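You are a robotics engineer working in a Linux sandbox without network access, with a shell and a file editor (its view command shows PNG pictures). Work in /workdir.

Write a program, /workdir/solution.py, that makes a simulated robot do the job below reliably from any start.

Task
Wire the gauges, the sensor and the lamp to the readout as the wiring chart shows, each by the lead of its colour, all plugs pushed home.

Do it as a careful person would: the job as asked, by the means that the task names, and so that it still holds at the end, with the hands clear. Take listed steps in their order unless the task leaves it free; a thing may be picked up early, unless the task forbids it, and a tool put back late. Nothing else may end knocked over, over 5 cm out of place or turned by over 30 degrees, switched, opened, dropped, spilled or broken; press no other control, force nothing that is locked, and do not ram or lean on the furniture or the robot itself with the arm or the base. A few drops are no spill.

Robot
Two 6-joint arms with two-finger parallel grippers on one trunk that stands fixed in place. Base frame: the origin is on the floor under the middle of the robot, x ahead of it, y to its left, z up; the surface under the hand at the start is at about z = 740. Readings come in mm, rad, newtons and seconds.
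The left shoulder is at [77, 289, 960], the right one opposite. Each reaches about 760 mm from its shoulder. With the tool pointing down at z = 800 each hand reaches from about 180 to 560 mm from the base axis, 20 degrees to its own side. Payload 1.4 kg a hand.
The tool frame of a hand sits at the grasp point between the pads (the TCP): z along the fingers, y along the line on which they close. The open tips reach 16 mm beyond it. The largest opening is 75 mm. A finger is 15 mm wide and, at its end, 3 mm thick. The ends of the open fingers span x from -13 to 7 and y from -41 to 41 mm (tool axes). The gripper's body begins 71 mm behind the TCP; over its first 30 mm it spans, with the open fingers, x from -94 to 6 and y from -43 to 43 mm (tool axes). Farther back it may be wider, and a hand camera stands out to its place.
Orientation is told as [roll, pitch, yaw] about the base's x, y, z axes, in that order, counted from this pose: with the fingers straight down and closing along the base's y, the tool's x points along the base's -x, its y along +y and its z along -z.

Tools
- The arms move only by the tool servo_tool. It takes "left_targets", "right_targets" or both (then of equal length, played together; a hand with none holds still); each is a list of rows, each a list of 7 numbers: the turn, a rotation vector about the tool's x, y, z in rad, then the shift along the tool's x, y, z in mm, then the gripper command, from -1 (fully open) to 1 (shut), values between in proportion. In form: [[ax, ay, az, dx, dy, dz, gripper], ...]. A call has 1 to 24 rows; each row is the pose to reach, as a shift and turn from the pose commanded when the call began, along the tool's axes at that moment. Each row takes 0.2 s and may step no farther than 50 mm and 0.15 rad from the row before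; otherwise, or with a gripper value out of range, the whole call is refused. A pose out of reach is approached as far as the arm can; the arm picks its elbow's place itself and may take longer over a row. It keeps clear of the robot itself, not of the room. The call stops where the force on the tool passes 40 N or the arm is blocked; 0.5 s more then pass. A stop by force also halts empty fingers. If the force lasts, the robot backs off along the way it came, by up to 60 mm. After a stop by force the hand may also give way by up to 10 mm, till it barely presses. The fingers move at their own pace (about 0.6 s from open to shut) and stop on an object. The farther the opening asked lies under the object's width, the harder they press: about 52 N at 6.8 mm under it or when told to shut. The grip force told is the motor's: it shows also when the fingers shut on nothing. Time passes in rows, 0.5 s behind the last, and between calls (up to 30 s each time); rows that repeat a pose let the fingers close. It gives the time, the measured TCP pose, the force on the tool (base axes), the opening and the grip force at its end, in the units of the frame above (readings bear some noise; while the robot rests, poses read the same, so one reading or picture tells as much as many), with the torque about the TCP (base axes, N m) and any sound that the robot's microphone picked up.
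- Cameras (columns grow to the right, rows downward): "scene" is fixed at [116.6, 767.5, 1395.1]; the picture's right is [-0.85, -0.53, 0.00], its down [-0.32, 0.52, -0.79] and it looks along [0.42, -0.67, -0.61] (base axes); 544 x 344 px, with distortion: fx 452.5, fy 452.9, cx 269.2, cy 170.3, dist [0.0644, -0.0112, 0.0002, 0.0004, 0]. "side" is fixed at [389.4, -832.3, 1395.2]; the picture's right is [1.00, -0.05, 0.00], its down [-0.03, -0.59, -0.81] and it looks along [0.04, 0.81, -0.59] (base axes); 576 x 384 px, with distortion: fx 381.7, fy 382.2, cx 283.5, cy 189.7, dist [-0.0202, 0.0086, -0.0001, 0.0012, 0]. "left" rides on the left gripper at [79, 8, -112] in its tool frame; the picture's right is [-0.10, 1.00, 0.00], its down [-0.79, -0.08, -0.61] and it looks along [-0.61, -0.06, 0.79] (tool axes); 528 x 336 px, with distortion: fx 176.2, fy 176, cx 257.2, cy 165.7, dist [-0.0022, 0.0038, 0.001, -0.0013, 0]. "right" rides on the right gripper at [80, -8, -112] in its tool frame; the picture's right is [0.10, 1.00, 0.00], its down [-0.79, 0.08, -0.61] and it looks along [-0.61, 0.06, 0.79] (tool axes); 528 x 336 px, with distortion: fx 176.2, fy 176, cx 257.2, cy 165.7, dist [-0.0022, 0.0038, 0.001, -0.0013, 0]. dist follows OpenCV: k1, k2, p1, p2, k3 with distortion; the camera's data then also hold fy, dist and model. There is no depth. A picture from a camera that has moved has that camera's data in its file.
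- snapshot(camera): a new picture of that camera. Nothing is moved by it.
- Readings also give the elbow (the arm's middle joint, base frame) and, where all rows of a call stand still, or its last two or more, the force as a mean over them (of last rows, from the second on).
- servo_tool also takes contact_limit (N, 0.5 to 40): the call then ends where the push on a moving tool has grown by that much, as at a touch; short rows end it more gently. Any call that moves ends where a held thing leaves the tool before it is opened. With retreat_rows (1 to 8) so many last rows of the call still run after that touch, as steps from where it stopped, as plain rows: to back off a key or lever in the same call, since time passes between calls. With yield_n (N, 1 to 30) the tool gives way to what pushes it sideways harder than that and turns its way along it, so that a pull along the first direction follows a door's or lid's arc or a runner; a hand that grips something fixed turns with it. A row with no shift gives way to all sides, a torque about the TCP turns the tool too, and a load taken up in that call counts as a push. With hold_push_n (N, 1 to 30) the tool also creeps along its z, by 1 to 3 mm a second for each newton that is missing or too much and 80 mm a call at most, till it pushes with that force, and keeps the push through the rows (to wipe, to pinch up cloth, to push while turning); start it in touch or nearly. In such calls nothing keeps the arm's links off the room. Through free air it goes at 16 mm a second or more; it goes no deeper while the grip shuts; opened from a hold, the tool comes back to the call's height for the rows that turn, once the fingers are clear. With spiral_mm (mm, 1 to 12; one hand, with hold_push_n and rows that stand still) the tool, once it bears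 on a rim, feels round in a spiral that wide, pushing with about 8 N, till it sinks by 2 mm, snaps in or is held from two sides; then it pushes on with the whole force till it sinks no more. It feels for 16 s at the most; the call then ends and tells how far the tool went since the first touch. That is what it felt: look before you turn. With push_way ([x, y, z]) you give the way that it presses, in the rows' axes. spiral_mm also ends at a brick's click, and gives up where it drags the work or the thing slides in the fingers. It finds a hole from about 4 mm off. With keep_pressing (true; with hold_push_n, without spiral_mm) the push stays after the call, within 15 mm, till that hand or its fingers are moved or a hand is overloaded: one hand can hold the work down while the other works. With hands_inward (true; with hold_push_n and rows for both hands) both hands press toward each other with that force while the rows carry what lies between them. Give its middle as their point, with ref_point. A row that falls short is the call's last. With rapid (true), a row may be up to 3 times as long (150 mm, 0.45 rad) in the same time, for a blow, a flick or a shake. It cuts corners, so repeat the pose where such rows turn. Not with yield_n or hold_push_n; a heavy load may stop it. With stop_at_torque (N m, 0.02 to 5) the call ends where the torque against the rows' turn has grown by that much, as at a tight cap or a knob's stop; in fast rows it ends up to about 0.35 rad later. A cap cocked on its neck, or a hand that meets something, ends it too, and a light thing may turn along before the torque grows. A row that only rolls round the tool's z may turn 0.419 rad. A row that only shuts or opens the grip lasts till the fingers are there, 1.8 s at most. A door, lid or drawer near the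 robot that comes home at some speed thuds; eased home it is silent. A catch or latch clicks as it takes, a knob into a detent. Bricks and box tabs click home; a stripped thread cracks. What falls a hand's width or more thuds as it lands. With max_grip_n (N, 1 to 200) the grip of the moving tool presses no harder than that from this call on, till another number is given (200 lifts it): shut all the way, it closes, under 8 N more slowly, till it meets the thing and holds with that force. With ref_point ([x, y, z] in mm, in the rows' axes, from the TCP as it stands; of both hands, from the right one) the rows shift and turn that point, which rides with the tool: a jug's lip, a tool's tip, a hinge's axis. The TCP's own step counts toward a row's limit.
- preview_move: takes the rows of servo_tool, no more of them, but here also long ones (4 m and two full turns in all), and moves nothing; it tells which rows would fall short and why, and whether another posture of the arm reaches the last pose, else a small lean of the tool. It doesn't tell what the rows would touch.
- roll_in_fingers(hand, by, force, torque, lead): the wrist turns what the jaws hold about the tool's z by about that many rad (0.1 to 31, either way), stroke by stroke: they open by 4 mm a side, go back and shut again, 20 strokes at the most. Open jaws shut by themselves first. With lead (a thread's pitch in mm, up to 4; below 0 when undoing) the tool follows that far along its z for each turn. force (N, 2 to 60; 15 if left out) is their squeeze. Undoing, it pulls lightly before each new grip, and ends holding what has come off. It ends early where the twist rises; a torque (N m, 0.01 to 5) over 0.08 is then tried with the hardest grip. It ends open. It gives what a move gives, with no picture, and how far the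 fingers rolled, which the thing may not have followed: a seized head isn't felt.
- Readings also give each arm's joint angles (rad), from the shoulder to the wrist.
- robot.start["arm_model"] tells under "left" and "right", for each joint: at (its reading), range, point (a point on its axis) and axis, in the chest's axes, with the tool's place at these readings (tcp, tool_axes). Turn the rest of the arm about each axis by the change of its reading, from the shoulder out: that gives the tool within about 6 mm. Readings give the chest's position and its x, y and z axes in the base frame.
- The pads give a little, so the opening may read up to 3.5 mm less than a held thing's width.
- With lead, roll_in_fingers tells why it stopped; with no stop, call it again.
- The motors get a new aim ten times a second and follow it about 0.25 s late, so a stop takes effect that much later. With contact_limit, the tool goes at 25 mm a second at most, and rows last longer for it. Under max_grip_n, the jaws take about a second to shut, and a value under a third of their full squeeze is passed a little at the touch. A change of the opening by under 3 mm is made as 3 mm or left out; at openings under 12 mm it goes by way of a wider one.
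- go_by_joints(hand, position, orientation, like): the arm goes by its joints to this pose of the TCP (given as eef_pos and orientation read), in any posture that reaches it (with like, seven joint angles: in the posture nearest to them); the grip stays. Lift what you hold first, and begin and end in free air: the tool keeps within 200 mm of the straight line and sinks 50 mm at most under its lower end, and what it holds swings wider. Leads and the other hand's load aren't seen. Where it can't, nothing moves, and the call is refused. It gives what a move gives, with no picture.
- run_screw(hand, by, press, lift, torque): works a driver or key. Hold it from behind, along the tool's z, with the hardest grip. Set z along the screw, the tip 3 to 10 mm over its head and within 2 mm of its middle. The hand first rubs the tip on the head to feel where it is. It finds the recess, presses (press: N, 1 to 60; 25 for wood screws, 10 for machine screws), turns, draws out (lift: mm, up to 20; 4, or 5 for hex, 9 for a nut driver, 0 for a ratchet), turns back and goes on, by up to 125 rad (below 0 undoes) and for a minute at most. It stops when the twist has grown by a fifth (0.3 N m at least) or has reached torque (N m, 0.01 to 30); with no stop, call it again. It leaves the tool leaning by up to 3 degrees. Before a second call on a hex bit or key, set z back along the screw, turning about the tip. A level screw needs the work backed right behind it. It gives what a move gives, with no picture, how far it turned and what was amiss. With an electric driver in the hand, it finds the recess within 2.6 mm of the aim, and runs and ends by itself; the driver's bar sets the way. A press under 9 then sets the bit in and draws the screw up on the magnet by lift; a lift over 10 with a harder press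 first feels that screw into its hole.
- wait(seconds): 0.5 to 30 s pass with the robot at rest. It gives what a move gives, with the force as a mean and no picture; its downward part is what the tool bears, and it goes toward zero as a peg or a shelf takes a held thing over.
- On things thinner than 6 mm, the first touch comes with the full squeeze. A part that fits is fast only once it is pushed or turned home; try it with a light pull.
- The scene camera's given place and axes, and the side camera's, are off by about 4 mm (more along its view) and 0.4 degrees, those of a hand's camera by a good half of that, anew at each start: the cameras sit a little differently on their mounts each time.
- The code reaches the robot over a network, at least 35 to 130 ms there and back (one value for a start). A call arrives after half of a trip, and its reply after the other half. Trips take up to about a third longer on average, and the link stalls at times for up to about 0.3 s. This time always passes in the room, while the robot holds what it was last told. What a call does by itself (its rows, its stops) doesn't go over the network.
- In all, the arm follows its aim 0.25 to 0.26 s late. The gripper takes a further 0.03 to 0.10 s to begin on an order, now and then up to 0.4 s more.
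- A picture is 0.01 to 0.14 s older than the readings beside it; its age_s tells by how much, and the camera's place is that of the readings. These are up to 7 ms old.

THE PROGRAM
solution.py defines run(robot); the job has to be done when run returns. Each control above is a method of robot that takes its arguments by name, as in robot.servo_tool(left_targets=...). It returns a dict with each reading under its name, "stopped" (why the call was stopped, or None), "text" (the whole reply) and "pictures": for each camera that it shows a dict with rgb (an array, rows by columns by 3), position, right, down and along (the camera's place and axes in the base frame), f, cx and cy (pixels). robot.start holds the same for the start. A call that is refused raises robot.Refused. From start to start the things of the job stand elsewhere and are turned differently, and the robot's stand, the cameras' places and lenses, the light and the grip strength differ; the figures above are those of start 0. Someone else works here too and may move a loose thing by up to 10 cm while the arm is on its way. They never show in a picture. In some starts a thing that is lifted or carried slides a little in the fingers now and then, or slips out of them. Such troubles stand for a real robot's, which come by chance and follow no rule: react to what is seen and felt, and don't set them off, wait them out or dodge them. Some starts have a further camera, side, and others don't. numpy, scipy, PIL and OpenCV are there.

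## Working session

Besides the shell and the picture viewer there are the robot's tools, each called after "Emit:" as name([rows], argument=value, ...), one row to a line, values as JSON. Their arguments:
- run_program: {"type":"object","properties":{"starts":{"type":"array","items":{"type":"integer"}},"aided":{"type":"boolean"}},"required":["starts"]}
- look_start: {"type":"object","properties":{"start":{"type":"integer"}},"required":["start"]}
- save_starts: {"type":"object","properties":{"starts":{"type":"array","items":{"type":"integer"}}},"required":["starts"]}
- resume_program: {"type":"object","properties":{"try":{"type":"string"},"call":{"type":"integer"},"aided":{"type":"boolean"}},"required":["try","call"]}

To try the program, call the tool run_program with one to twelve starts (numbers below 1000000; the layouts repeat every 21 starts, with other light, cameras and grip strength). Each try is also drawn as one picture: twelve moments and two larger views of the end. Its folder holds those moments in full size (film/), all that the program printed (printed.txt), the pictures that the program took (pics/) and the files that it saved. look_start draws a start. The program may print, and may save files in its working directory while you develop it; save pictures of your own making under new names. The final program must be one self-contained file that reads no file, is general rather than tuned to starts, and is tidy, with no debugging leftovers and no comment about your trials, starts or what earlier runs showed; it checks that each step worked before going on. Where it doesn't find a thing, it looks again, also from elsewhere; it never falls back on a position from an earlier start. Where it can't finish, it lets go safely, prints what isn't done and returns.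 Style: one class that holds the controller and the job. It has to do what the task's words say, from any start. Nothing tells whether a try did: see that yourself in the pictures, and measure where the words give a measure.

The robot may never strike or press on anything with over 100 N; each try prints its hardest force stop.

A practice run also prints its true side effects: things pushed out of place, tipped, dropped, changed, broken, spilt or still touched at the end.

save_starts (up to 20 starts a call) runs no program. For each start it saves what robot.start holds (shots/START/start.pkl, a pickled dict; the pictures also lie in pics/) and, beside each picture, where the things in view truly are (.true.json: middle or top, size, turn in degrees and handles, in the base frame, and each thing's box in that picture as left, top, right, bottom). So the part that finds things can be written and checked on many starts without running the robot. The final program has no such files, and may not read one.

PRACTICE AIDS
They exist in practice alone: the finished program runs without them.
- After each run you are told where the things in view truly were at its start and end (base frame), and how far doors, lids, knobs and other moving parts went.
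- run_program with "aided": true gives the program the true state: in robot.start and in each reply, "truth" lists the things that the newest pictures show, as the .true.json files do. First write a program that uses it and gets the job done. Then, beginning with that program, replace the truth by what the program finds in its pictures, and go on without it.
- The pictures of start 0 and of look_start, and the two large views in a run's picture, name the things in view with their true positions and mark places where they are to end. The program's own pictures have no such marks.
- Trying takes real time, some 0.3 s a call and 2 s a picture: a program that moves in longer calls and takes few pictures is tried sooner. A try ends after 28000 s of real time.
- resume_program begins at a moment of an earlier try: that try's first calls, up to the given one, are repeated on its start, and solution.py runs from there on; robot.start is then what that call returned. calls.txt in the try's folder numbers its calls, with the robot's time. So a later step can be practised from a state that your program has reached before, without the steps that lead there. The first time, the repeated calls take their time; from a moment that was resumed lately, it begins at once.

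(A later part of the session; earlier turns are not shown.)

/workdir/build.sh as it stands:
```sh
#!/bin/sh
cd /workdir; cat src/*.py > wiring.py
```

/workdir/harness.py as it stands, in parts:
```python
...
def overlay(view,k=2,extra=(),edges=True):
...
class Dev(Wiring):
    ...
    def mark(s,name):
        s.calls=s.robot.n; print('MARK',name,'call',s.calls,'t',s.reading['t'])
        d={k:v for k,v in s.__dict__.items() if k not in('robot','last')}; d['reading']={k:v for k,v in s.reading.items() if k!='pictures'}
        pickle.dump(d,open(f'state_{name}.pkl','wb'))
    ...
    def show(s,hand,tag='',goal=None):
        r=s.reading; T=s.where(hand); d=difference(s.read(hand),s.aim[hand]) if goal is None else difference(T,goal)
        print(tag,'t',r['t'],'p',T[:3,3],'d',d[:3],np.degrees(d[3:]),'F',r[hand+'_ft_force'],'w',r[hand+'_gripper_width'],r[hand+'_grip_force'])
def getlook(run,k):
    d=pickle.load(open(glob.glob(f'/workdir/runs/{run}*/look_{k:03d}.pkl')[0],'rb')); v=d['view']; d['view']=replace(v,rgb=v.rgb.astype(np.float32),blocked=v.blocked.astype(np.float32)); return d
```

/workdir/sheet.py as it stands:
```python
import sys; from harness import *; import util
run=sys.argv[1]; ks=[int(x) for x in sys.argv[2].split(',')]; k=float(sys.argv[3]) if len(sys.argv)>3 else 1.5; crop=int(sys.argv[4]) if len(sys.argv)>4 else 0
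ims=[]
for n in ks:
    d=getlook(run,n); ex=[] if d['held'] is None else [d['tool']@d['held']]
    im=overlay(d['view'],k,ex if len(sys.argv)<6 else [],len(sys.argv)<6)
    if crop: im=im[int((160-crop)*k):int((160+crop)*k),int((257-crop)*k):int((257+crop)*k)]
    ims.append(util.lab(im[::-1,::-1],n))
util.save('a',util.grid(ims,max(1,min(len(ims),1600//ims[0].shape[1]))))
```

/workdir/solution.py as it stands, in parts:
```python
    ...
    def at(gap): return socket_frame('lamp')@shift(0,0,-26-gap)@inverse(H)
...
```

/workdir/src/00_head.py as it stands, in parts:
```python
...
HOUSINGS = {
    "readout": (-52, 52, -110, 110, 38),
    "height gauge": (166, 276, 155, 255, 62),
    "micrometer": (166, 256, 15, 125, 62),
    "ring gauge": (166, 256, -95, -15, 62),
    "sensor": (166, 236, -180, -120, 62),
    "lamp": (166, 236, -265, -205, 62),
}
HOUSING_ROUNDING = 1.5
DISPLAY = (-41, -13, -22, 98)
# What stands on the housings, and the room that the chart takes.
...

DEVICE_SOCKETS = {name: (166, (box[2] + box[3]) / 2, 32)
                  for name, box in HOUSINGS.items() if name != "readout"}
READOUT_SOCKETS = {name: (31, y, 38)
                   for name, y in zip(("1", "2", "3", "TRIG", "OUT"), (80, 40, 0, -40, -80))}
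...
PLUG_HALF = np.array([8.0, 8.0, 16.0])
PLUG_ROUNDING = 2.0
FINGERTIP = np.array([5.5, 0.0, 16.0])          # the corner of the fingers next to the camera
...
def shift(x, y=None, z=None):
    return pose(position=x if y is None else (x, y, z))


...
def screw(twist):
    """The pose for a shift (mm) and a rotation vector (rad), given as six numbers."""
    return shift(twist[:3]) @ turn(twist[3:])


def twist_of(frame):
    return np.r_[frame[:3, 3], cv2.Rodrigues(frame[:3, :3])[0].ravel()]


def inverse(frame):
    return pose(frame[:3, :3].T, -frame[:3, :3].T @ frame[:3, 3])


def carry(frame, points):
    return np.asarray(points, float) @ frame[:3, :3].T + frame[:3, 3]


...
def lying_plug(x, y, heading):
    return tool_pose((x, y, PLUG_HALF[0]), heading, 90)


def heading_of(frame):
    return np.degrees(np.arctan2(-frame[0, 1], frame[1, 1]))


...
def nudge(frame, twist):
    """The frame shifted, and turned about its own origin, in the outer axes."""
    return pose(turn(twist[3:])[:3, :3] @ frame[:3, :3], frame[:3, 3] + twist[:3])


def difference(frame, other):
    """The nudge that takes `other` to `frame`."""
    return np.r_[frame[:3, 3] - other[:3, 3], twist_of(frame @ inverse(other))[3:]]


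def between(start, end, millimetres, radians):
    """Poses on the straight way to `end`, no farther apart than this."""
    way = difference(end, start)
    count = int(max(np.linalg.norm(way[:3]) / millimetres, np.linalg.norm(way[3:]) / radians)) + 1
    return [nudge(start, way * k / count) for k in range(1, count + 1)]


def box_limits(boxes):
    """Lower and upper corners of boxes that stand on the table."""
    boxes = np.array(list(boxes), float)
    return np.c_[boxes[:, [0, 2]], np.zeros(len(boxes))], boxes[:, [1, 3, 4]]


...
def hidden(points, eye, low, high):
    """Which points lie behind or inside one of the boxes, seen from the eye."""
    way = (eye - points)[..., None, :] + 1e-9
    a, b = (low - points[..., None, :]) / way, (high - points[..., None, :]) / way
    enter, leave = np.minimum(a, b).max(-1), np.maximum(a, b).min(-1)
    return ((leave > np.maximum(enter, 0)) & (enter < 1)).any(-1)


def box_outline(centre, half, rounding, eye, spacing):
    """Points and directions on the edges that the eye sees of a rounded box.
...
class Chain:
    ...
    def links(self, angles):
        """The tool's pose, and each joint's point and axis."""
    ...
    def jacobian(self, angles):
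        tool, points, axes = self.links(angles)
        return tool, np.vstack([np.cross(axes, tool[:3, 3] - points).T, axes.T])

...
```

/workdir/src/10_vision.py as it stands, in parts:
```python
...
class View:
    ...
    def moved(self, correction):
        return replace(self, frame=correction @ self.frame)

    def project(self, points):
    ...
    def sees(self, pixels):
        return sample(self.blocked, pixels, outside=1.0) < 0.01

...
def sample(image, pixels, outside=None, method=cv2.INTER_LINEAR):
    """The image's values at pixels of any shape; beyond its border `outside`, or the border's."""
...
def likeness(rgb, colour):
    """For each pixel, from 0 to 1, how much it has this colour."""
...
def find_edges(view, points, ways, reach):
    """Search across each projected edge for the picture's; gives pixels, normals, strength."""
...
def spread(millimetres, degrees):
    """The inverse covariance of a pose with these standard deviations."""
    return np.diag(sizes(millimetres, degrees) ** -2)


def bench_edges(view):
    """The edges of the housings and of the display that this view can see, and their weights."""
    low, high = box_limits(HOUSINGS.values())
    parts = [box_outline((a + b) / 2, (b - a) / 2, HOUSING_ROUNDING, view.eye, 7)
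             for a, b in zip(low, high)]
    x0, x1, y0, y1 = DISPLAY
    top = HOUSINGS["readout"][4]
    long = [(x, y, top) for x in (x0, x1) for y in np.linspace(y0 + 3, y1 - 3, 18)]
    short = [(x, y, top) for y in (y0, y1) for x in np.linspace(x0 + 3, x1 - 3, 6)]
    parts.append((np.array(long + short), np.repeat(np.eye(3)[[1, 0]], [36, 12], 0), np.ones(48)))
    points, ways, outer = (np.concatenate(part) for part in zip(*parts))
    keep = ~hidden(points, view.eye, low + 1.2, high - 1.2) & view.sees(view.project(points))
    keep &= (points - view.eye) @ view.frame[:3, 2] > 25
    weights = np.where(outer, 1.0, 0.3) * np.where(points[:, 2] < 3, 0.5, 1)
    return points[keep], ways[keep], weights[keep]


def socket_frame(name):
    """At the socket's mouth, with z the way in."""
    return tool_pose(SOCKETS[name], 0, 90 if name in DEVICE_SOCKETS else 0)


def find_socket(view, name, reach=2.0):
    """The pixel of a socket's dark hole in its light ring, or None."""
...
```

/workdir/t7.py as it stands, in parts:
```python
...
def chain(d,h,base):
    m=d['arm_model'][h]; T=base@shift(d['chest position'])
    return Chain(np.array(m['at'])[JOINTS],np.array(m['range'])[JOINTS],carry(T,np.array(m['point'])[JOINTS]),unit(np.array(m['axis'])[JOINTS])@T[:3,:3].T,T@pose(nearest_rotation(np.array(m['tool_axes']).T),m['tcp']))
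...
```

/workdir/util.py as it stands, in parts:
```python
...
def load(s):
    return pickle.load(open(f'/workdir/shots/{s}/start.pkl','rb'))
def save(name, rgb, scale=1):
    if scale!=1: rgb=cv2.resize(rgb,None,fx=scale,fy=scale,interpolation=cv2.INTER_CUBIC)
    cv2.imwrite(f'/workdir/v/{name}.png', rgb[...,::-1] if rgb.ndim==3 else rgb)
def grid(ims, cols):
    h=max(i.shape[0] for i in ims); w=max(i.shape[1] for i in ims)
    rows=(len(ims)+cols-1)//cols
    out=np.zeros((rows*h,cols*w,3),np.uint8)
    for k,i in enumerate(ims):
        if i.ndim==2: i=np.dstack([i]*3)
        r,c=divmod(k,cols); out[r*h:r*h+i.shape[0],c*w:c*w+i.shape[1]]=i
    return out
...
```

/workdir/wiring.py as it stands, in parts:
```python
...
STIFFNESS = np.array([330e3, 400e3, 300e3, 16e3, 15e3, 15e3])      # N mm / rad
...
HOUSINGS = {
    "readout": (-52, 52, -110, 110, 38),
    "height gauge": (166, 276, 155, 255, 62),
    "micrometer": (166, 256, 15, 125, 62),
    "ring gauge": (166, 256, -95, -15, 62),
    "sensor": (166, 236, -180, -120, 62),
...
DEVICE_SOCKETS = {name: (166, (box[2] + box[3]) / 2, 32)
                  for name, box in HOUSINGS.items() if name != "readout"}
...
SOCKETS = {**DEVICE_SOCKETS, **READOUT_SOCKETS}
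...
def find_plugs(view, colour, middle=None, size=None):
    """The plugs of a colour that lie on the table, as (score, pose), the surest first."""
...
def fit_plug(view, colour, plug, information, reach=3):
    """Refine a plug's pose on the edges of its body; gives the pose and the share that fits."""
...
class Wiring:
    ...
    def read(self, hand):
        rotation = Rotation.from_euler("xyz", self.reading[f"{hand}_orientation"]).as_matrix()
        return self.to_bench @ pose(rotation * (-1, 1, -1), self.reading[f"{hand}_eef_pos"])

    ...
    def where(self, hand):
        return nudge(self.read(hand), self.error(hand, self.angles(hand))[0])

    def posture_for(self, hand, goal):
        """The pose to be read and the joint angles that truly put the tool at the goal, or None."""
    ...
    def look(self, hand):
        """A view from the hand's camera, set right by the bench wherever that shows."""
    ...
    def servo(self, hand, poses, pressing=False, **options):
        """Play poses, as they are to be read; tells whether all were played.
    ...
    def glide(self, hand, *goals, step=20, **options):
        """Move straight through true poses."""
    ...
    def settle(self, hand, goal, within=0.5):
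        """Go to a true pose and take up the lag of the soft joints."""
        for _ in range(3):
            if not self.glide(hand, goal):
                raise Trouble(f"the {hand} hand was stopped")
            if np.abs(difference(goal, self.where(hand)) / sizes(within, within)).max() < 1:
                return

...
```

View /workdir/v/a.png

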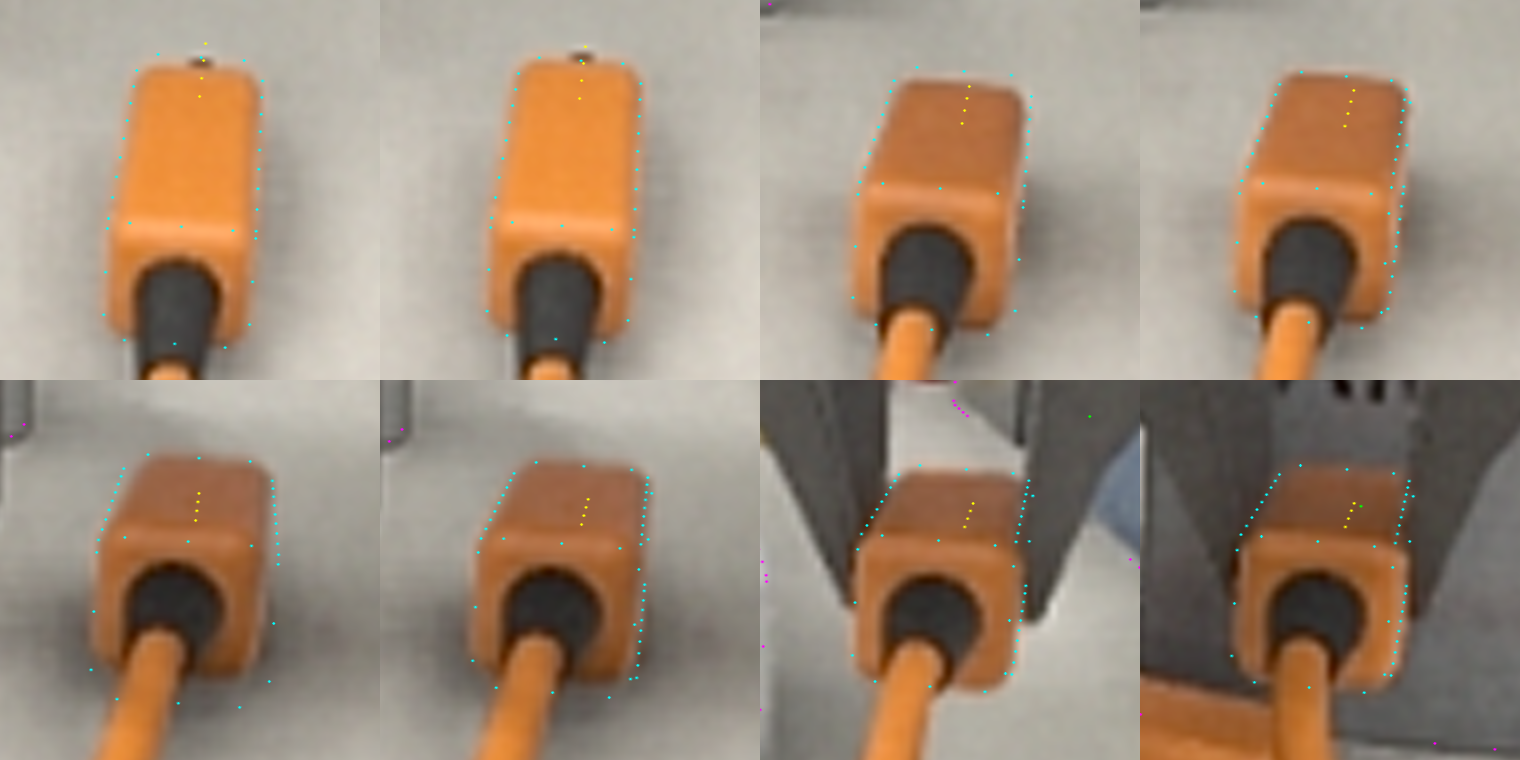

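```bash
cd /workdir && python - <<'E'
import json
for t in json.load(open('shots/3/pics/000_left.true.json'))['things']:
    if 'plug' in t['name']: print(t)
E
cat > t13.py <<'E'
from harness import *; import util
from scipy.optimize import least_squares
def dims(views,col,guess):
    x=np.r_[guess,8,8,16]
    for it in range(4):
        obs=[]
        def P(x): return shift(0,0,x[3]-8)@lying_plug(*x[:3])
        for v in views:
            plug=P(x); pts,ways,outer=box_outline(np.zeros(3),x[3:],2,carry(inverse(plug),v.eye),3); pts,ways=pts[outer],ways[outer]
            f,n,st=find_edges(v,carry(plug,pts),ways@plug[:3,:3].T,2); o=n*np.sign(((f-v.project(plug[:3,3]))*n).sum(1))[:,None]
            tint=likeness(v.rgb,col).astype(np.float32); drop=sample(tint,f-2*o)-sample(tint,f+2.5*o); k=(st>25)&(drop>.4)
            obs.append((v,pts[k]/x[3:],f[k],n[k]))
        def res(x): return np.concatenate([((f-v.project(carry(P(x),p*x[3:])))*n).sum(1) for v,p,f,n in obs])
        r=least_squares(res,x,loss='soft_l1',f_scale=.3); x=r.x
    print(col,x,np.median(np.abs(r.fun)),len(r.fun))
V={n:getlook('007',n)['view'] for n in range(1,12)}
dims([V[3],V[4]],'orange',(61.5,-191,72)); dims([V[3],V[4],V[5]],'orange',(61.5,-191,72)); dims([V[3],V[4],V[5]],'orange',(137,-215,69))
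for n in (3,9,11):
  for s,p in find_plugs(V[n],'blue'): dims([V[n]],'blue',(*p[:2,3],heading_of(p)))
v=getlook('006',3)['view']
for c in('yellow','red'):
  for s,p in find_plugs(v,c): dims([v,getlook('006',2)['view']],c,(*p[:2,3],heading_of(p)))
E
python t13.py
```

```text
{'name': 'yellow plug', 'centre': [523.0, 76.0, 748.0], 'size': [16.0, 16.0, 58.0], 'yaw': 85.0, 'tilt': 90, 'foot_top_z': [740.0, 756.0], 'box': [139, 194, 157, 201]}
{'name': 'yellow plug', 'centre': [444.0, 88.0, 748.0], 'size': [16.0, 16.0, 58.0], 'yaw': 98.0, 'tilt': 90, 'foot_top_z': [740.0, 756.0], 'box': [128, 169, 153, 178]}
{'name': 'red plug', 'centre': [606.0, 236.0, 748.0], 'size': [16.0, 16.0, 58.0], 'yaw': 71.0, 'tilt': 90, 'foot_top_z': [740.0, 756.0], 'box': [212, 211, 227, 219]}
{'name': 'red plug', 'centre': [528.0, 255.0, 748.0], 'size': [16.0, 16.0, 58.0], 'yaw': 62.0, 'tilt': 90, 'foot_top_z': [740.0, 756.0], 'box': [213, 190, 227, 199]}
{'name': 'blue plug', 'centre': [542.0, -351.0, 748.0], 'size': [16.0, 16.0, 58.0], 'yaw': 114.0, 'tilt': 90, 'foot_top_z': [740.0, 756.0], 'box': [7, 208, 24, 218]}
{'name': 'blue plug', 'centre': [466.0, -374.0, 748.0], 'size': [16.0, 16.0, 58.0], 'yaw': 112.0, 'tilt': 90, 'foot_top_z': [740.0, 756.0], 'box': [-19, 189, -9, 198]}
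{'name': 'black plug', 'centre': [701.0, -410.0, 748.0], 'size': [16.0, 16.0, 54.0], 'yaw': 99.0, 'tilt': 90, 'foot_top_z': [740.0, 756.0]}
{'name': 'black plug', 'centre': [623.0, -425.0, 748.0], 'size': [16.0, 16.0, 54.0], 'yaw': 93.0, 'tilt': 90, 'foot_top_z': [740.0, 756.0]}
{'name': 'orange plug', 'centre': [413.0, -241.0, 748.0], 'size': [16.0, 16.0, 54.0], 'yaw': 97.0, 'tilt': 90, 'foot_top_z': [740.0, 756.0], 'box': [-2, 171, 13, 179]}
{'name': 'orange plug', 'centre': [333.0, -247.0, 748.0], 'size': [16.0, 16.0, 54.0], 'yaw': 97.0, 'tilt': 90, 'foot_top_z': [740.0, 756.0]}
orange [  61.57 -191.05   72.64    6.87    7.78   16.44] 0.15748238994929042 55
orange [  62.1  -189.94   72.6     5.88    7.86   17.89] 0.23910872948561465 89
orange [ 137.36 -215.9    71.31    7.22    7.65   15.9 ] 0.18431513411880102 67
blue [ 140.04 -343.09   91.06   11.35    5.31   15.38] 0.06792317640544537 30
blue [  63.57 -343.31   89.91   10.85    6.98   15.75] 0.08108432990276349 28
blue [ 139.18 -340.61   91.68    7.37    8.42   15.42] 0.10660769431298259 24
blue [  -4.52 -279.13   89.03   27.99    2.86    5.63] 0.043284648193097186 9
blue [ 139.81 -340.71   91.39    7.55    8.05   15.12] 0.1013650985935942 26
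blue [ 125.47 -303.43   90.27   18.13  -86.84   10.17] 0.019499731804692444 7
yellow [  75.89  169.93 -119.37    8.04    7.33   13.97] 0.21866643787210777 46
yellow [   6.71  207.85 -117.85    7.13    7.52   15.  ] 0.19621569512626355 45
red [160.46 308.06 -69.54   6.32   8.1   15.45] 0.1219780897572596 51
red [235.79 334.53 -70.23   6.39   8.47  15.12] 0.16663421004203247 53
```

```bash
cd /workdir && cat > t14.py <<'E'
from harness import *; import util
a=overlay(getlook('007',5)['view'],5)[::-1,::-1][650:1400,1500:2640]
b=overlay(getlook('007',9)['view'],5)[::-1,::-1][600:1350,0:1500]
util.save('a',util.grid([a,b],1))
E
python t14.py
```

```text
(no output)
```

View /workdir/v/a.png

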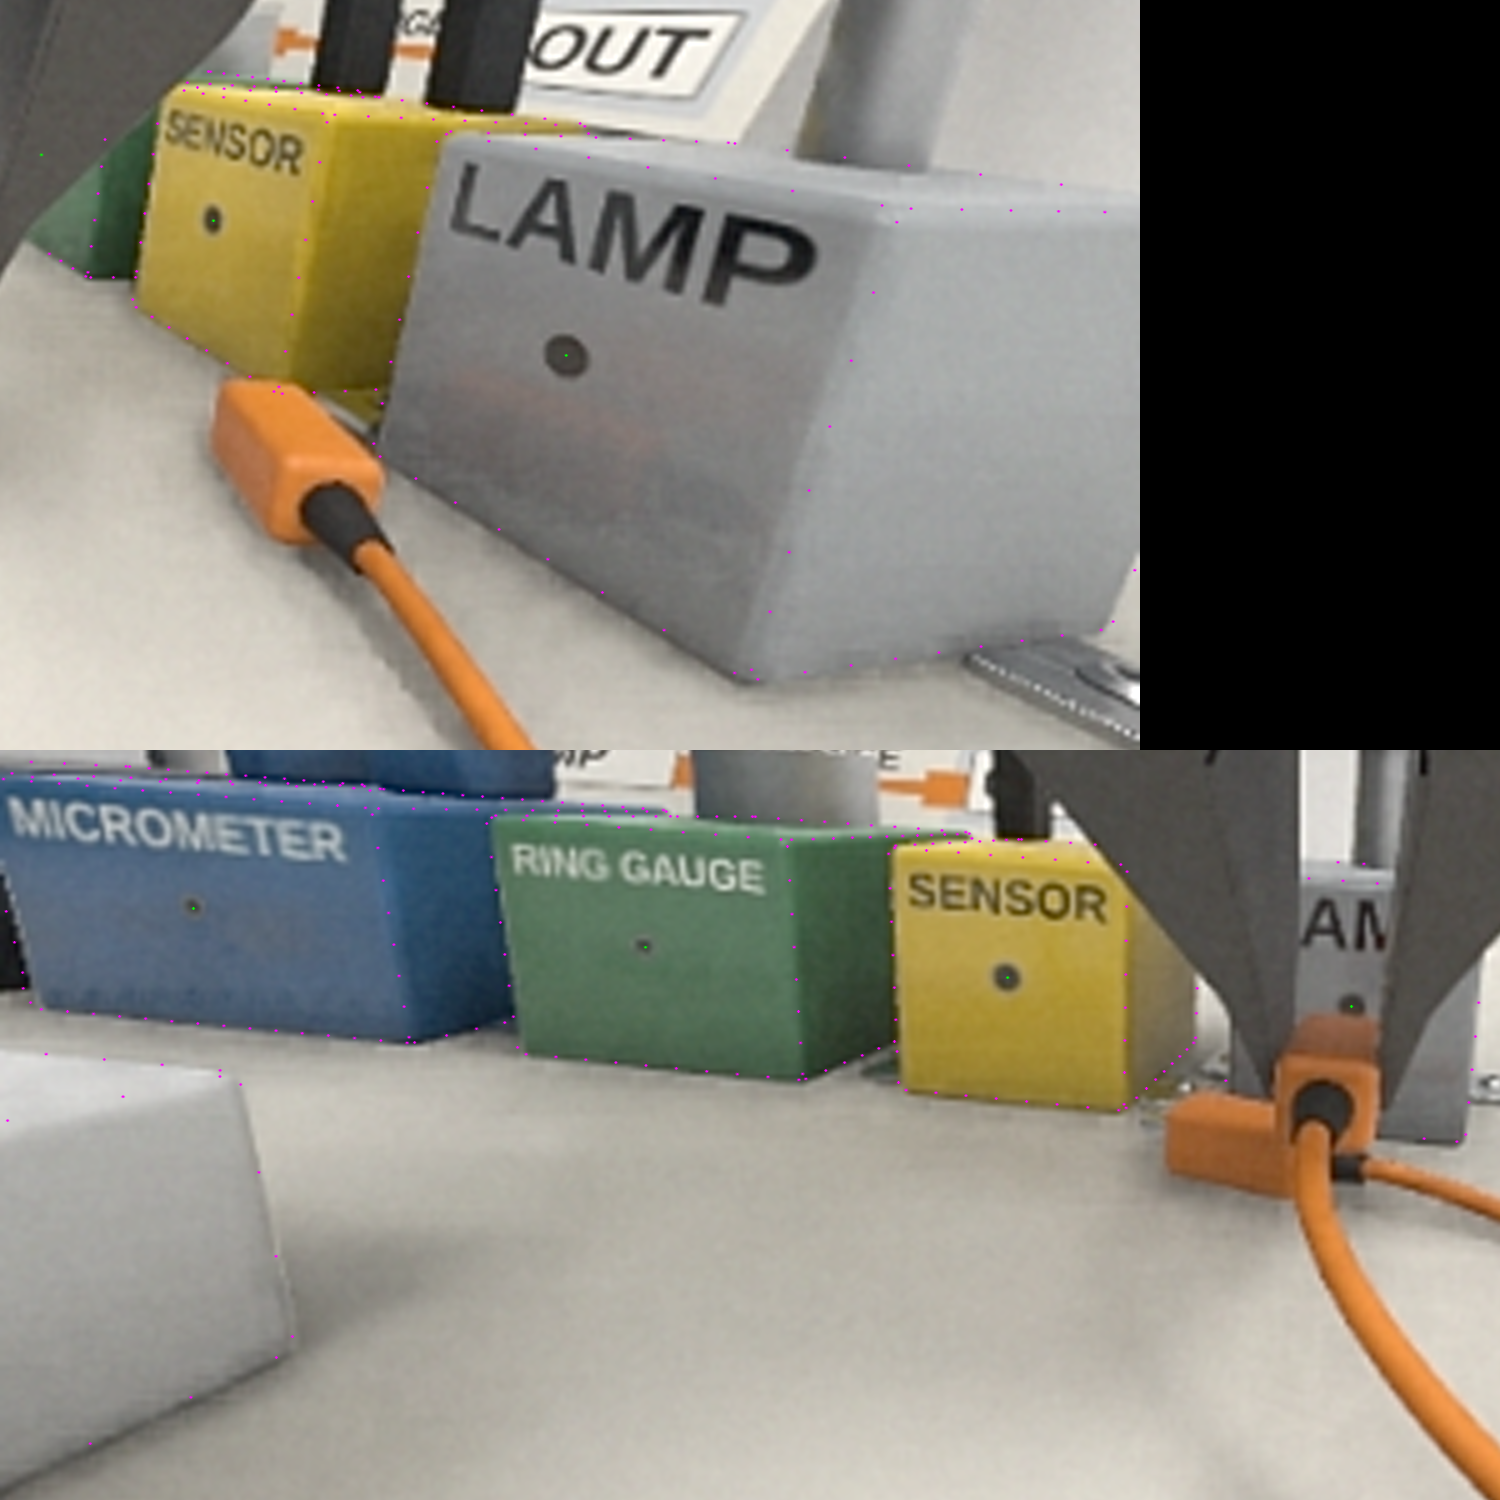

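```bash
cd /workdir && cat > ba.py <<'E'
from harness import *; import util, sys
from scipy.optimize import least_squares
from scipy.sparse import lil_matrix
L=[('006',n) for n in (1,2,3)]+[('007',n) for n in range(1,12)]
V=[getlook(*k)['view'] for k in L]
plugs=[('orange',(61.5,-191,72),[3,4,5,6,7]),('orange',(137,-215,70),[3,4,5,6,7]),('yellow',(76,170,-119),[0,1,2]),('yellow',(7,208,-118),[1,2]),('red',(160.5,308,-70),[1,2]),('red',(236,334.5,-70),[1,2]),('blue',(140,-340,91),[4,5,11,12,13])]
names=list(HOUSINGS)
par={'bot':0,'top':62,'rtop':38,'sz':32,'sx':31,'rnd':1.5,'front':166,'pw':8,'pl':16,'pr':2,'rx':52,'ry':110,'grow':0}
K=list(par); x=np.r_[list(par.values()),np.concatenate([p[1] for p in plugs]),np.zeros(6*len(V))]; n0=len(K); n1=n0+3*len(plugs)
def unpack(x):
    p=dict(zip(K,x)); return p,x[n0:n1].reshape(-1,3),[v.moved(shift(v.eye)@screw(t*[1,1,1,.01,.01,.01])@shift(-v.eye)) for v,t in zip(V,x[n1:].reshape(-1,6))]
def boxes(p):
    lo,hi=box_limits(HOUSINGS.values()); lo[:,2]=p['bot']; hi[1:,2]=p['top']; hi[0,2]=p['rtop']; lo[1:,0]=p['front']; lo[1:,1]-=p['grow']; hi[1:,1]+=p['grow']; lo[0,:2]=-p['rx'],-p['ry']; hi[0,:2]=p['rx'],p['ry']; return lo,hi
def sock(p,n): s=np.array(SOCKETS[n],float); return np.array([p['front'],s[1],p['sz']]) if n in DEVICE_SOCKETS else np.array([p['sx'],s[1],p['rtop']])
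def decomp(pts,c,h,r):
    d=pts-c; core=np.clip(d,-(h-r),h-r); return core/(h-r),(d-core)/r
for it in range(4):
    p,pl,Vs=unpack(x); lo,hi=boxes(p); obs=[]
    for k,v in enumerate(Vs):
        o=[]
        for b in range(6):
            c,h=(lo[b]+hi[b])/2,(hi[b]-lo[b])/2
            pts,ways,outer=box_outline(c,h,p['rnd'],v.eye,5); keep=~hidden(pts,v.eye,lo+1.3,hi-1.3)&v.sees(v.project(pts))&((pts-v.eye)@v.frame[:3,2]>25)&(outer>0)
            if not keep.any(): continue
            f,n,st=find_edges(v,pts[keep],ways[keep],2); g=st>20
            o.append(('b',b,*decomp(pts[keep][g],c,h,p['rnd']),f[g],n[g]))
        for s in SOCKETS:
            u=find_socket(v,s)
            if u is not None: o.append(('s',s,u))
        for j,(col,_,vs) in enumerate(plugs):
            if k in vs:
                P=lying_plug(*pl[j]); h=np.array([p['pw'],p['pw'],p['pl']]); pts,ways,outer=box_outline(np.zeros(3),h,p['pr'],carry(inverse(P),v.eye),2); pts,ways=pts[outer],ways[outer]
                f,n,st=find_edges(v,carry(P,pts),ways@P[:3,:3].T,3); out=n*np.sign(((f-v.project(P[:3,3]))*n).sum(1))[:,None]
                tint=likeness(v.rgb,col).astype(np.float32); g=(st>25)&(sample(tint,f-2*out)-sample(tint,f+2.5*out)>.4)
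                o.append(('p',j,*decomp(pts[g],0,h,p['pr']),f[g],n[g]))
        obs.append(o)
    def res(x):
        p,pl,Vs=unpack(x); lo,hi=boxes(p); r=[]
        for v,o in zip(Vs,obs):
            for t in o:
                if t[0]=='s': r.append(3*(t[2]-v.project(sock(p,t[1])))); continue
                _,b,a,e,f,n=t
                if t[0]=='b': P=(lo[b]+hi[b])/2+a*((hi[b]-lo[b])/2-p['rnd'])+e*p['rnd']
                else: P=carry(lying_plug(*pl[b]),a*(np.array([p['pw'],p['pw'],p['pl']])-p['pr'])+e*p['pr'])
                r.append(((f-v.project(P))*n).sum(1))
        return np.concatenate(r+[(x[:n0]-list(par.values()))*.05])
    r=least_squares(res,x,loss='cauchy',f_scale=.3,max_nfev=15); x=r.x
    print({k:round(float(v),2) for k,v in zip(K,x)},np.median(np.abs(r.fun)),flush=True)
print(x[n0:n1].reshape(-1,3)); print(x[n1:].reshape(-1,6))
E
time python ba.py
```

```text
{'bot': 0.1, 'top': 63.95, 'rtop': 40.66, 'sz': 33.82, 'sx': 30.26, 'rnd': 3.13, 'front': 165.27, 'pw': 7.83, 'pl': 15.69, 'pr': 2.61, 'rx': 52.16, 'ry': 109.92, 'grow': -0.09} 0.1707876623316793
{'bot': 0.08, 'top': 63.86, 'rtop': 40.85, 'sz': 33.76, 'sx': 30.31, 'rnd': 2.86, 'front': 165.46, 'pw': 7.88, 'pl': 15.79, 'pr': 2.76, 'rx': 52.04, 'ry': 109.71, 'grow': -0.15} 0.16319605488608713
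{'bot': 0.05, 'top': 63.87, 'rtop': 40.77, 'sz': 33.75, 'sx': 30.27, 'rnd': 2.94, 'front': 165.4, 'pw': 7.85, 'pl': 15.77, 'pr': 2.66, 'rx': 52.07, 'ry': 109.77, 'grow': -0.14} 0.16095564758545566
{'bot': 0.06, 'top': 63.86, 'rtop': 40.86, 'sz': 33.74, 'sx': 30.31, 'rnd': 2.91, 'front': 165.43, 'pw': 7.88, 'pl': 15.82, 'pr': 2.79, 'rx': 52.06, 'ry': 109.75, 'grow': -0.15} 0.16509958777863332
[[  61.62 -190.49   72.23]
 [ 137.9  -214.94   72.33]
 [  76.49  169.42 -119.87]
 [   6.07  207.62 -118.27]
 [ 159.31  308.33  -69.25]
 [ 234.53  335.12  -69.33]
 [ 142.99 -342.51   90.85]]
[[ 0.18 -0.48  1.48  0.01  0.14  0.06]
 [ 0.17 -0.76  3.29  0.2   0.4   0.14]
 [ 0.46 -0.37  3.32  0.11  0.76  0.18]
 [ 1.1  -1.94  5.33 -0.04  0.77  0.  ]
 [ 0.44  0.62  3.38 -0.11  0.56 -0.14]
 [ 2.32 -0.53  1.84  0.18  0.76  0.23]
 [ 0.45  0.06  1.82  0.02  0.32  0.22]
 [-0.18  0.6   3.42 -0.39  0.77 -0.12]
 [ 0.58  0.97  4.25 -0.83  1.34  0.02]
 [ 0.32  0.9   4.16 -0.55  1.3  -0.09]
 [-0.16  1.2   1.94 -0.74  0.39 -0.11]
 [ 0.3  -0.48  0.78 -0.2  -0.51  0.36]
 [ 0.16 -0.42  0.84 -0.07 -0.35  0.3 ]
 [ 0.53 -0.08  2.41 -0.09  0.45  0.25]]
real	1m19.861s
user	1m27.803s
sys	0m0.456s
```

```bash
cd /workdir && python - <<'E'
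s=open('src/00_head.py').read()
s=s.replace('(-52, 52, -110, 110, 38)','(-52, 52, -110, 110, 41)')
for a,b in (('(166, 276','(165, 275'),('(166, 256','(165, 255'),('(166, 236','(165, 235'),(', 62),',', 64),'),('HOUSING_ROUNDING = 1.5','HOUSING_ROUNDING = 3.0'),('(166, (box[2] + box[3]) / 2, 32)','(165, (box[2] + box[3]) / 2, 34)'),('(31, y, 38)','(30, y, 41)'),('PLUG_ROUNDING = 2.0','PLUG_ROUNDING = 3.0'),('DISPLAY = (-41, -13','DISPLAY = (-42, -14')):
    assert a in s,a; s=s.replace(a,b)
open('src/00_head.py','w').write(s)
s=open('src/10_vision.py').read()
s=s.replace("low + 1.2, high - 1.2","low + 1.5, high - 1.5")
open('src/10_vision.py','w').write(s)
E
./build.sh
cat >> solution.py <<'E'
    j.look(h)
    for gap in (2,0,-2,-4,-6,-8,-10,-12):
        j.glide(h,at(gap),pressing=True); j.show(h,f'gap {gap}',at(gap)); print('    ',j.reading['text'][:0], [l for l in j.reading['text'].split('\n') if 'sound' in l or 'click' in l])
    j.look(h); print(j.reading['text'])
    j.mark('pushed')
E
```

```text
(no output)
```

Emit:
run_program(starts=[0])

```text
start 0: the program ran to its end; ended at 41 s after 41 calls; force stops 0; side effects: wire orange lead b is still touched; picture: runs/008_start0/film.png
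truly, at the start (base frame, mm): yellow lead middle [444.0, 311.0, 743.0]; yellow plug middle [428.0, 198.0, 748.0], turned 58.0 degrees; yellow plug middle [358.0, 237.0, 748.0], turned 76.0 degrees; red lead middle [514.0, 450.0, 743.0]; red plug middle [587.0, 363.0, 748.0], turned 105.0 degrees; red plug middle [512.0, 336.0, 748.0], turned 125.0 degrees; blue lead middle [457.0, -418.0, 744.0]; blue plug middle [495.0, -312.0, 748.0], turned 138.0 degrees; blue plug middle [417.0, -312.0, 748.0], turned -90.0 degrees; black lead middle [597.0, -425.0, 743.0]; black plug middle [624.0, -317.0, 748.0], turned 95.0 degrees; black plug middle [545.0, -327.0, 748.0], turned 89.0 degrees; orange lead middle [420.0, -273.0, 743.0]; orange plug middle [489.0, -186.0, 748.0], turned 74.0 degrees; orange plug middle [413.0, -162.0, 748.0], turned 79.0 degrees
truly, at the end (base frame, mm): yellow lead middle [444.0, 311.0, 743.0]; yellow plug middle [428.0, 198.0, 748.0], turned 58.0 degrees; yellow plug middle [358.0, 237.0, 748.0], turned 76.0 degrees; red lead middle [514.0, 450.0, 743.0]; red plug middle [587.0, 363.0, 748.0], turned 105.0 degrees; red plug middle [512.0, 336.0, 748.0], turned 125.0 degrees; blue lead middle [451.0, -414.0, 744.0]; blue plug middle [495.0, -312.0, 748.0], turned -138.0 degrees; blue plug middle [411.0, -304.0, 748.0], turned -92.0 degrees; black lead middle [597.0, -425.0, 743.0]; black plug middle [624.0, -317.0, 748.0], turned 95.0 degrees; black plug middle [545.0, -327.0, 748.0], turned 89.0 degrees; orange lead middle [430.0, -267.0, 751.0]; orange plug middle [489.0, -188.0, 748.0], turned 126.0 degrees; orange plug middle [491.0, -206.0, 775.0], turned -167.0 degrees
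. 0.] [0. 0. 0.] F [0.4, -0.3, -0.8] w 15.0 52.5
  look 8 right call 21 backing 207 corr [-0.05 -0.49 -0.02] [ 0.    0.07 -0.12]
MARK picked call 21 t 25.4
  look 9 right call 23 backing 154 corr [-1.45 -1.26 -1.09] [-0.11 -1.12 -0.27]
  look 10 right call 27 backing 145 corr [-0.44 -0.33 -0.46] [-0.09 -0.16 -0.08]
  look 11 right call 30 backing 149 corr [-0.07  1.7  -0.26] [ 0.18 -0.18  0.33]
hover t 33.5 p [ 123.18 -233.1    43.92] d [-0.56  1.92 -0.02] [ 0.09 -0.39  0.27] F [-1.0, -0.3, -0.2] w 15.1 52.3
MARK hover call 30 t 33.5
  look 12 right call 31 backing 154 corr [ 0.48  0.29 -0.33] [ 0.02 -0.17  0.06]
gap 2 t 35.0 p [ 126.33 -235.19   44.3 ] d [ 0.6  -0.18  0.36] [0.12 0.21 0.11] F [-0.4, -1.1, -0.4] w 15.1 52.7
      []
gap 0 t 35.8 p [ 128.01 -234.22   43.63] d [ 0.27  0.8  -0.32] [0.09 0.1  0.21] F [-0.2, -0.3, -0.3] w 15.1 51.4
      []
gap -2 t 36.6 p [ 129.68 -235.11   42.36] d [-0.05 -0.1  -1.59] [0.01 0.33 0.15] F [-0.6, 0.4, 0.9] w 15.1 51.9
      []
gap -4 t 37.4 p [ 130.35 -234.95   42.33] d [-1.39  0.07 -1.61] [-0.08  0.75  0.09] F [-3.1, -0.7, 3.1] w 15.1 51.7
      []
gap -6 t 38.3 p [ 130.73 -235.21   42.48] d [-3.   -0.19 -1.46] [-0.16  1.16  0.14] F [-4.7, -0.4, 3.8] w 15.1 51.7
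      []
gap -8 t 39.1 p [ 130.91 -235.68   42.45] d [-4.82 -0.66 -1.49] [-0.16  1.46  0.26] F [-6.5, -0.6, 7.1] w 15.1 52.0
      []
gap -10 t 39.9 p [ 131.1  -235.77   42.19] d [-6.63 -0.76 -1.75] [-0.21  1.64  0.28] F [-7.9, -1.1, 9.2] w 15.1 51.5
      []
gap -12 t 40.8 p [ 131.29 -235.9    42.31] d [-8.44 -0.88 -1.63] [-0.31  2.23  0.31] F [-8.2, -0.5, 10.0] w 15.1 52.0
      []
  look 13 right call 40 backing 116 corr [0.44 0.36 0.94] [ 0.15 -0.12  0.11]
t: 40.8
left_eef_pos: [320.3, 97.2, 970.2]
left_orientation: [0.002, -0.004, -0.001]
left_ft_force: [-0.3, -0.1, 0.0]
left_torque: [0.02, -0.02, -0.01]
left_gripper_width: 75.0
left_grip_force: 0.0
left_joint angles: [0.59, 0.36, 0.0, 1.436, 1.344, 1.574, 0.586]
left_elbow: [154.0, 237.0, 1207.1]
right_eef_pos: [485.3, -204.8, 787.2]
right_orientation: [-0.019, -0.673, 0.019]
right_ft_force: [-8.2, -0.5, 10.0]
right_torque: [-0.04, -0.23, 0.03]
right_gripper_width: 15.1
right_grip_force: 52.0
right_joint angles: [0.267, 0.527, 0.0, 2.108, -0.147, 1.742, 0.195]
right_elbow: [207.0, -260.0, 1187.8]
right joints allow a turn about the tool's z of: [1.92, -2.269]
chest position: [-0.2, 0.1, 959.9]
chest axes: [[1.0, 0.0, 0.0004], [0.0, 1.0, -0.0001], [-0.0004, 0.0001, 1.0]]
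MARK pushed call 40 t 40.8
```

```bash
cd /workdir && head -32 runs/008_start0/printed.txt; python sheet.py 008 10,12,13 8 32
```

```text
[348.  35. 740.] {'left': array([-3.1,  3.1,  3.3]), 'right': array([ 1.5, -3.7, -0.1])}
  look 1 right call 1 backing 336 corr [-2.26  9.15  1.41] [ 1.67  0.46 -0.81]
  look 2 right call 3 backing 370 corr [-0.39 -2.33 -0.95] [-0.96  0.32  0.13]
  look 3 right call 5 backing 301 corr [-0.46 -0.49 -0.26] [-0.13  0.13 -0.12]
[(np.float32(1.0), array([ 138.28, -214.3 ]), np.float64(69.0)), (np.float32(1.0), array([  62.02, -188.68]), np.float64(75.0))]
  look 4 right call 10 backing 235 corr [ 1.44 -2.42 -0.13] [-0.43 -0.02 -0.14]
[(np.float32(0.972367), array([  61.15, -189.81]), np.float64(72.0))]
[  61.15 -188.87    6.71] 73.17739730619444 0.7857142857142857
  look 5 right call 14 backing 194 corr [ 0.54  0.44 -0.71] [ 0.11 -0.22  0.28]
[(np.float32(0.8684423), array([  62.24, -189.21]), np.float64(69.0))]
[  61.92 -189.52    7.15] 72.1180450190206 0.8571428571428571
down t 22.4 p [  58.31 -200.62   17.56] d [-0.06 -0.09  0.27] [ 0.11  0.14 -0.02] F [0.2, 0.2, 0.1] w 44.0 0.0
  look 6 right call 17 backing 123 corr [0.15 0.18 0.1 ] [ 0.32 -0.26  0.1 ]
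shut t 23.9 p [  57.9  -200.08   17.08] d [-0.47  0.45 -0.21] [ 0.22 -0.09  0.17] F [-0.8, -0.1, 1.6] w 15.0 52.0
[[ 0.64 -0.   -0.76 -2.2 ]
 [ 0.    1.   -0.   -0.61]
 [ 0.76  0.    0.64 14.86]
 [ 0.    0.    0.    1.  ]]
  look 7 right call 19 backing 174 corr [ 0.45 -0.5   0.04] [-0.31  0.31 -0.2 ]
up t 25.4 p [  57.79 -200.12   75.92] d [0. 0. 0.] [0. 0. 0.] F [0.4, -0.3, -0.8] w 15.0 52.5
  look 8 right call 21 backing 207 corr [-0.05 -0.49 -0.02] [ 0.    0.07 -0.12]
MARK picked call 21 t 25.4
  look 9 right call 23 backing 154 corr [-1.45 -1.26 -1.09] [-0.11 -1.12 -0.27]
  look 10 right call 27 backing 145 corr [-0.44 -0.33 -0.46] [-0.09 -0.16 -0.08]
  look 11 right call 30 backing 149 corr [-0.07  1.7  -0.26] [ 0.18 -0.18  0.33]
hover t 33.5 p [ 123.18 -233.1    43.92] d [-0.56  1.92 -0.02] [ 0.09 -0.39  0.27] F [-1.0, -0.3, -0.2] w 15.1 52.3
MARK hover call 30 t 33.5
  look 12 right call 31 backing 154 corr [ 0.48  0.29 -0.33] [ 0.02 -0.17  0.06]
gap 2 t 35.0 p [ 126.33 -235.19   44.3 ] d [ 0.6  -0.18  0.36] [0.12 0.21 0.11] F [-0.4, -1.1, -0.4] w 15.1 52.7
      []
gap 0 t 35.8 p [ 128.01 -234.22   43.63] d [ 0.27  0.8  -0.32] [0.09 0.1  0.21] F [-0.2, -0.3, -0.3] w 15.1 51.4
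      []
```

View /workdir/v/a.png

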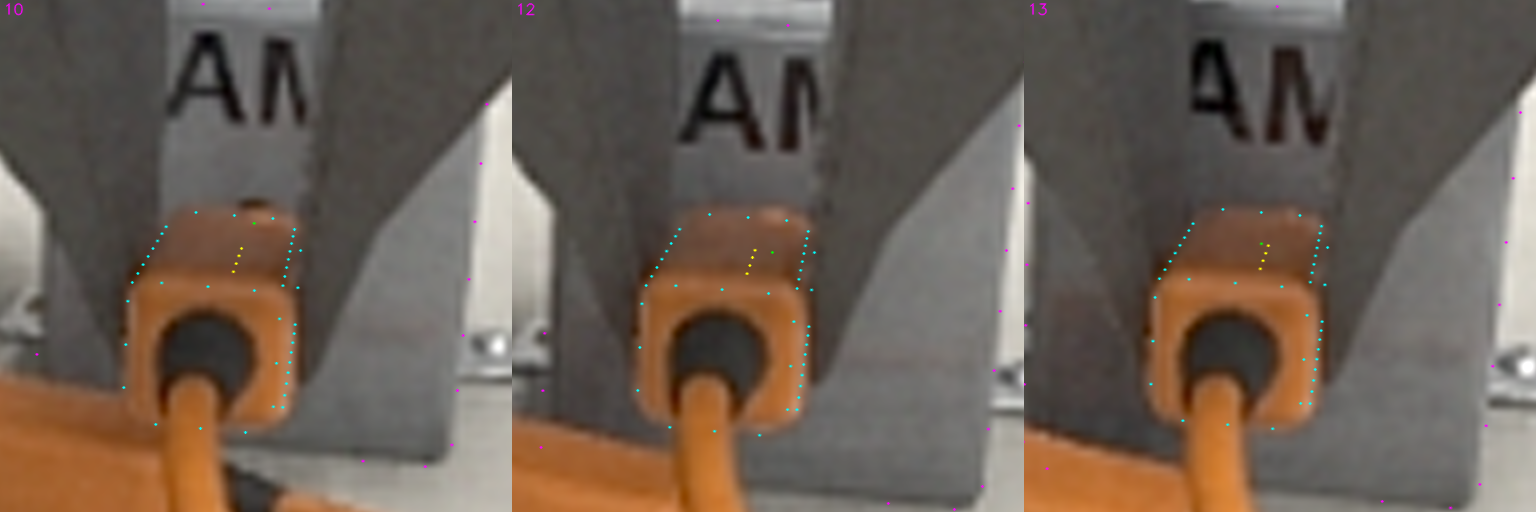

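```bash
cd /workdir && cat > solution.py <<'E'
import sys; sys.path.insert(0,'/workdir')
from harness import *
def run(robot):
    j=Dev(robot,('008','hover')); h='right'; v=j.look(h)
    plug,share=fit_plug(v,'orange',j.where(h)@j.held[h],spread((2,2,1),(.5,2,.5)))
    H=inverse(j.where(h))@plug; print('held change',twist_of(inverse(j.held[h])@H),share); 
    H=j.held[h]@shift(0,-0.5*0,0)
    S=socket_frame('lamp')
    def at(depth): return S@shift(0,0,-26+depth)@inverse(H)
    def state(tag):
        t=twist_of(inverse(S)@j.where(h)@H@shift(0,0,26)); r=j.reading
        print(tag,'tip',t[:3],np.degrees(t[3:]),'F',r[h+'_ft_force'],r[h+'_torque'],r[h+'_gripper_width'],[l for l in r['text'].split('\n') if not l.startswith(('left','right','t:','chest'))]); return t[2]
    j.settle(h,at(-2)); j.look(h); j.settle(h,at(-2),.3); state('start')
    j.glide(h,at(1),step=1.5); d=state('touch')
    ch=j.chain[h]
    for F in (3,6,9,12,15,18,21,24,27,30):
        read,q=j.posture_for(h,at(d+0.5)); T,J=ch.jacobian(q)
        f=F*S[:3,2]; w=np.r_[f,np.cross(S[:3,3]-at(d)[:3,3],f)]
        T2=ch.links(q+J.T@w/STIFFNESS)[0]
        j.servo(h,between(j.aim[h],nudge(read,difference(T2,T)),5,.05),pressing=True); d=state(F)
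        if F in(15,30): j.look(h)
        if d>9: break
    j.look(h); j.mark('pushed')
E
```

```text
(no output)
```

Emit:
resume_program(try="008_start0", call=30)

```text
start 0: the program ran to its end; ended at 45 s after 13 calls; force stops 0; side effects: wire orange lead b is still touched; picture: runs/009_start0/film.png
truly, at the start (base frame, mm): yellow lead middle [444.0, 311.0, 743.0]; yellow plug middle [428.0, 198.0, 748.0], turned 58.0 degrees; yellow plug middle [358.0, 237.0, 748.0], turned 76.0 degrees; red lead middle [514.0, 450.0, 743.0]; red plug middle [587.0, 363.0, 748.0], turned 105.0 degrees; red plug middle [512.0, 336.0, 748.0], turned 125.0 degrees; blue lead middle [457.0, -418.0, 744.0]; blue plug middle [495.0, -312.0, 748.0], turned 138.0 degrees; blue plug middle [417.0, -312.0, 748.0], turned -90.0 degrees; black lead middle [597.0, -425.0, 743.0]; black plug middle [624.0, -317.0, 748.0], turned 95.0 degrees; black plug middle [545.0, -327.0, 748.0], turned 89.0 degrees; orange lead middle [420.0, -273.0, 743.0]; orange plug middle [489.0, -186.0, 748.0], turned 74.0 degrees; orange plug middle [413.0, -162.0, 748.0], turned 79.0 degrees
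truly, at the end (base frame, mm): yellow lead middle [444.0, 311.0, 743.0]; yellow plug middle [428.0, 198.0, 748.0], turned 58.0 degrees; yellow plug middle [358.0, 237.0, 748.0], turned 76.0 degrees; red lead middle [514.0, 450.0, 743.0]; red plug middle [587.0, 363.0, 748.0], turned 105.0 degrees; red plug middle [512.0, 336.0, 748.0], turned 125.0 degrees; blue lead middle [451.0, -414.0, 744.0]; blue plug middle [495.0, -312.0, 748.0], turned -138.0 degrees; blue plug middle [411.0, -304.0, 748.0], turned -92.0 degrees; black lead middle [597.0, -425.0, 743.0]; black plug middle [624.0, -317.0, 748.0], turned 95.0 degrees; black plug middle [545.0, -327.0, 748.0], turned 89.0 degrees; orange lead middle [431.0, -267.0, 751.0]; orange plug middle [489.0, -188.0, 748.0], turned 125.0 degrees; orange plug middle [494.0, -205.0, 775.0], turned -147.0 degrees
  look 12 right call 31 backing 155 corr [ 0.49  0.41 -0.05] [ 0.01 -0.17  0.06]
held change [-0.  0.  0.  0.  0.  0.] 0.0
  look 13 right call 34 backing 153 corr [ 0.86 -1.01 -0.35] [ 0.04 -0.25 -0.14]
start tip [ 0.26 -0.7  -1.68] [ 0.15 -0.05  0.1 ] F [0.3, -0.9, -0.9] [0.01, -0.03, 0.01] 15.1 []
touch tip [-1.75 -0.15  1.22] [-0.03 -0.05 -0.05] F [0.6, -0.9, 0.9] [0.0, 0.0, 0.03] 15.1 []
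3 tip [-1.18  0.25  3.7 ] [-0.21 -0.69 -0.13] F [-0.9, 0.1, -0.3] [0.01, 0.08, -0.01] 15.1 []
6 tip [-0.54 -0.11  5.11] [-0.11 -0.57 -0.03] F [-2.1, 0.0, -1.9] [-0.03, 0.12, 0.02] 15.1 []
9 tip [-0.87 -0.97  7.48] [ 0.03 -0.4  -0.14] F [-5.4, -1.5, -3.4] [0.0, 0.14, -0.01] 15.1 []
12 tip [-1.27 -1.22  9.05] [ 0.21 -0.57 -0.35] F [-8.8, -2.6, -3.2] [0.0, 0.11, -0.03] 15.1 []
  look 14 right call 43 backing 128 corr [-2.88  1.34 -2.24] [-0.15  0.28  0.45]
MARK pushed call 43 t 44.5
```

```bash
cd /workdir && python - <<'E'
s=open('solution.py').read()
s=s.replace("        if F in(15,30): j.look(h)\n        if d>9: break\n","        if F>=12: j.look(h); state('   seen')\n").replace("21,24,27,30","21,24,27,30,33")
s=s.replace("j.posture_for(h,at(d+0.5)); T,J","j.posture_for(h,at(d+0.5)); T,J").replace("j.look(h); state('   seen')","j.look(h); d=state('   seen')")
open('solution.py','w').write(s)
E
```

```text
(no output)
```

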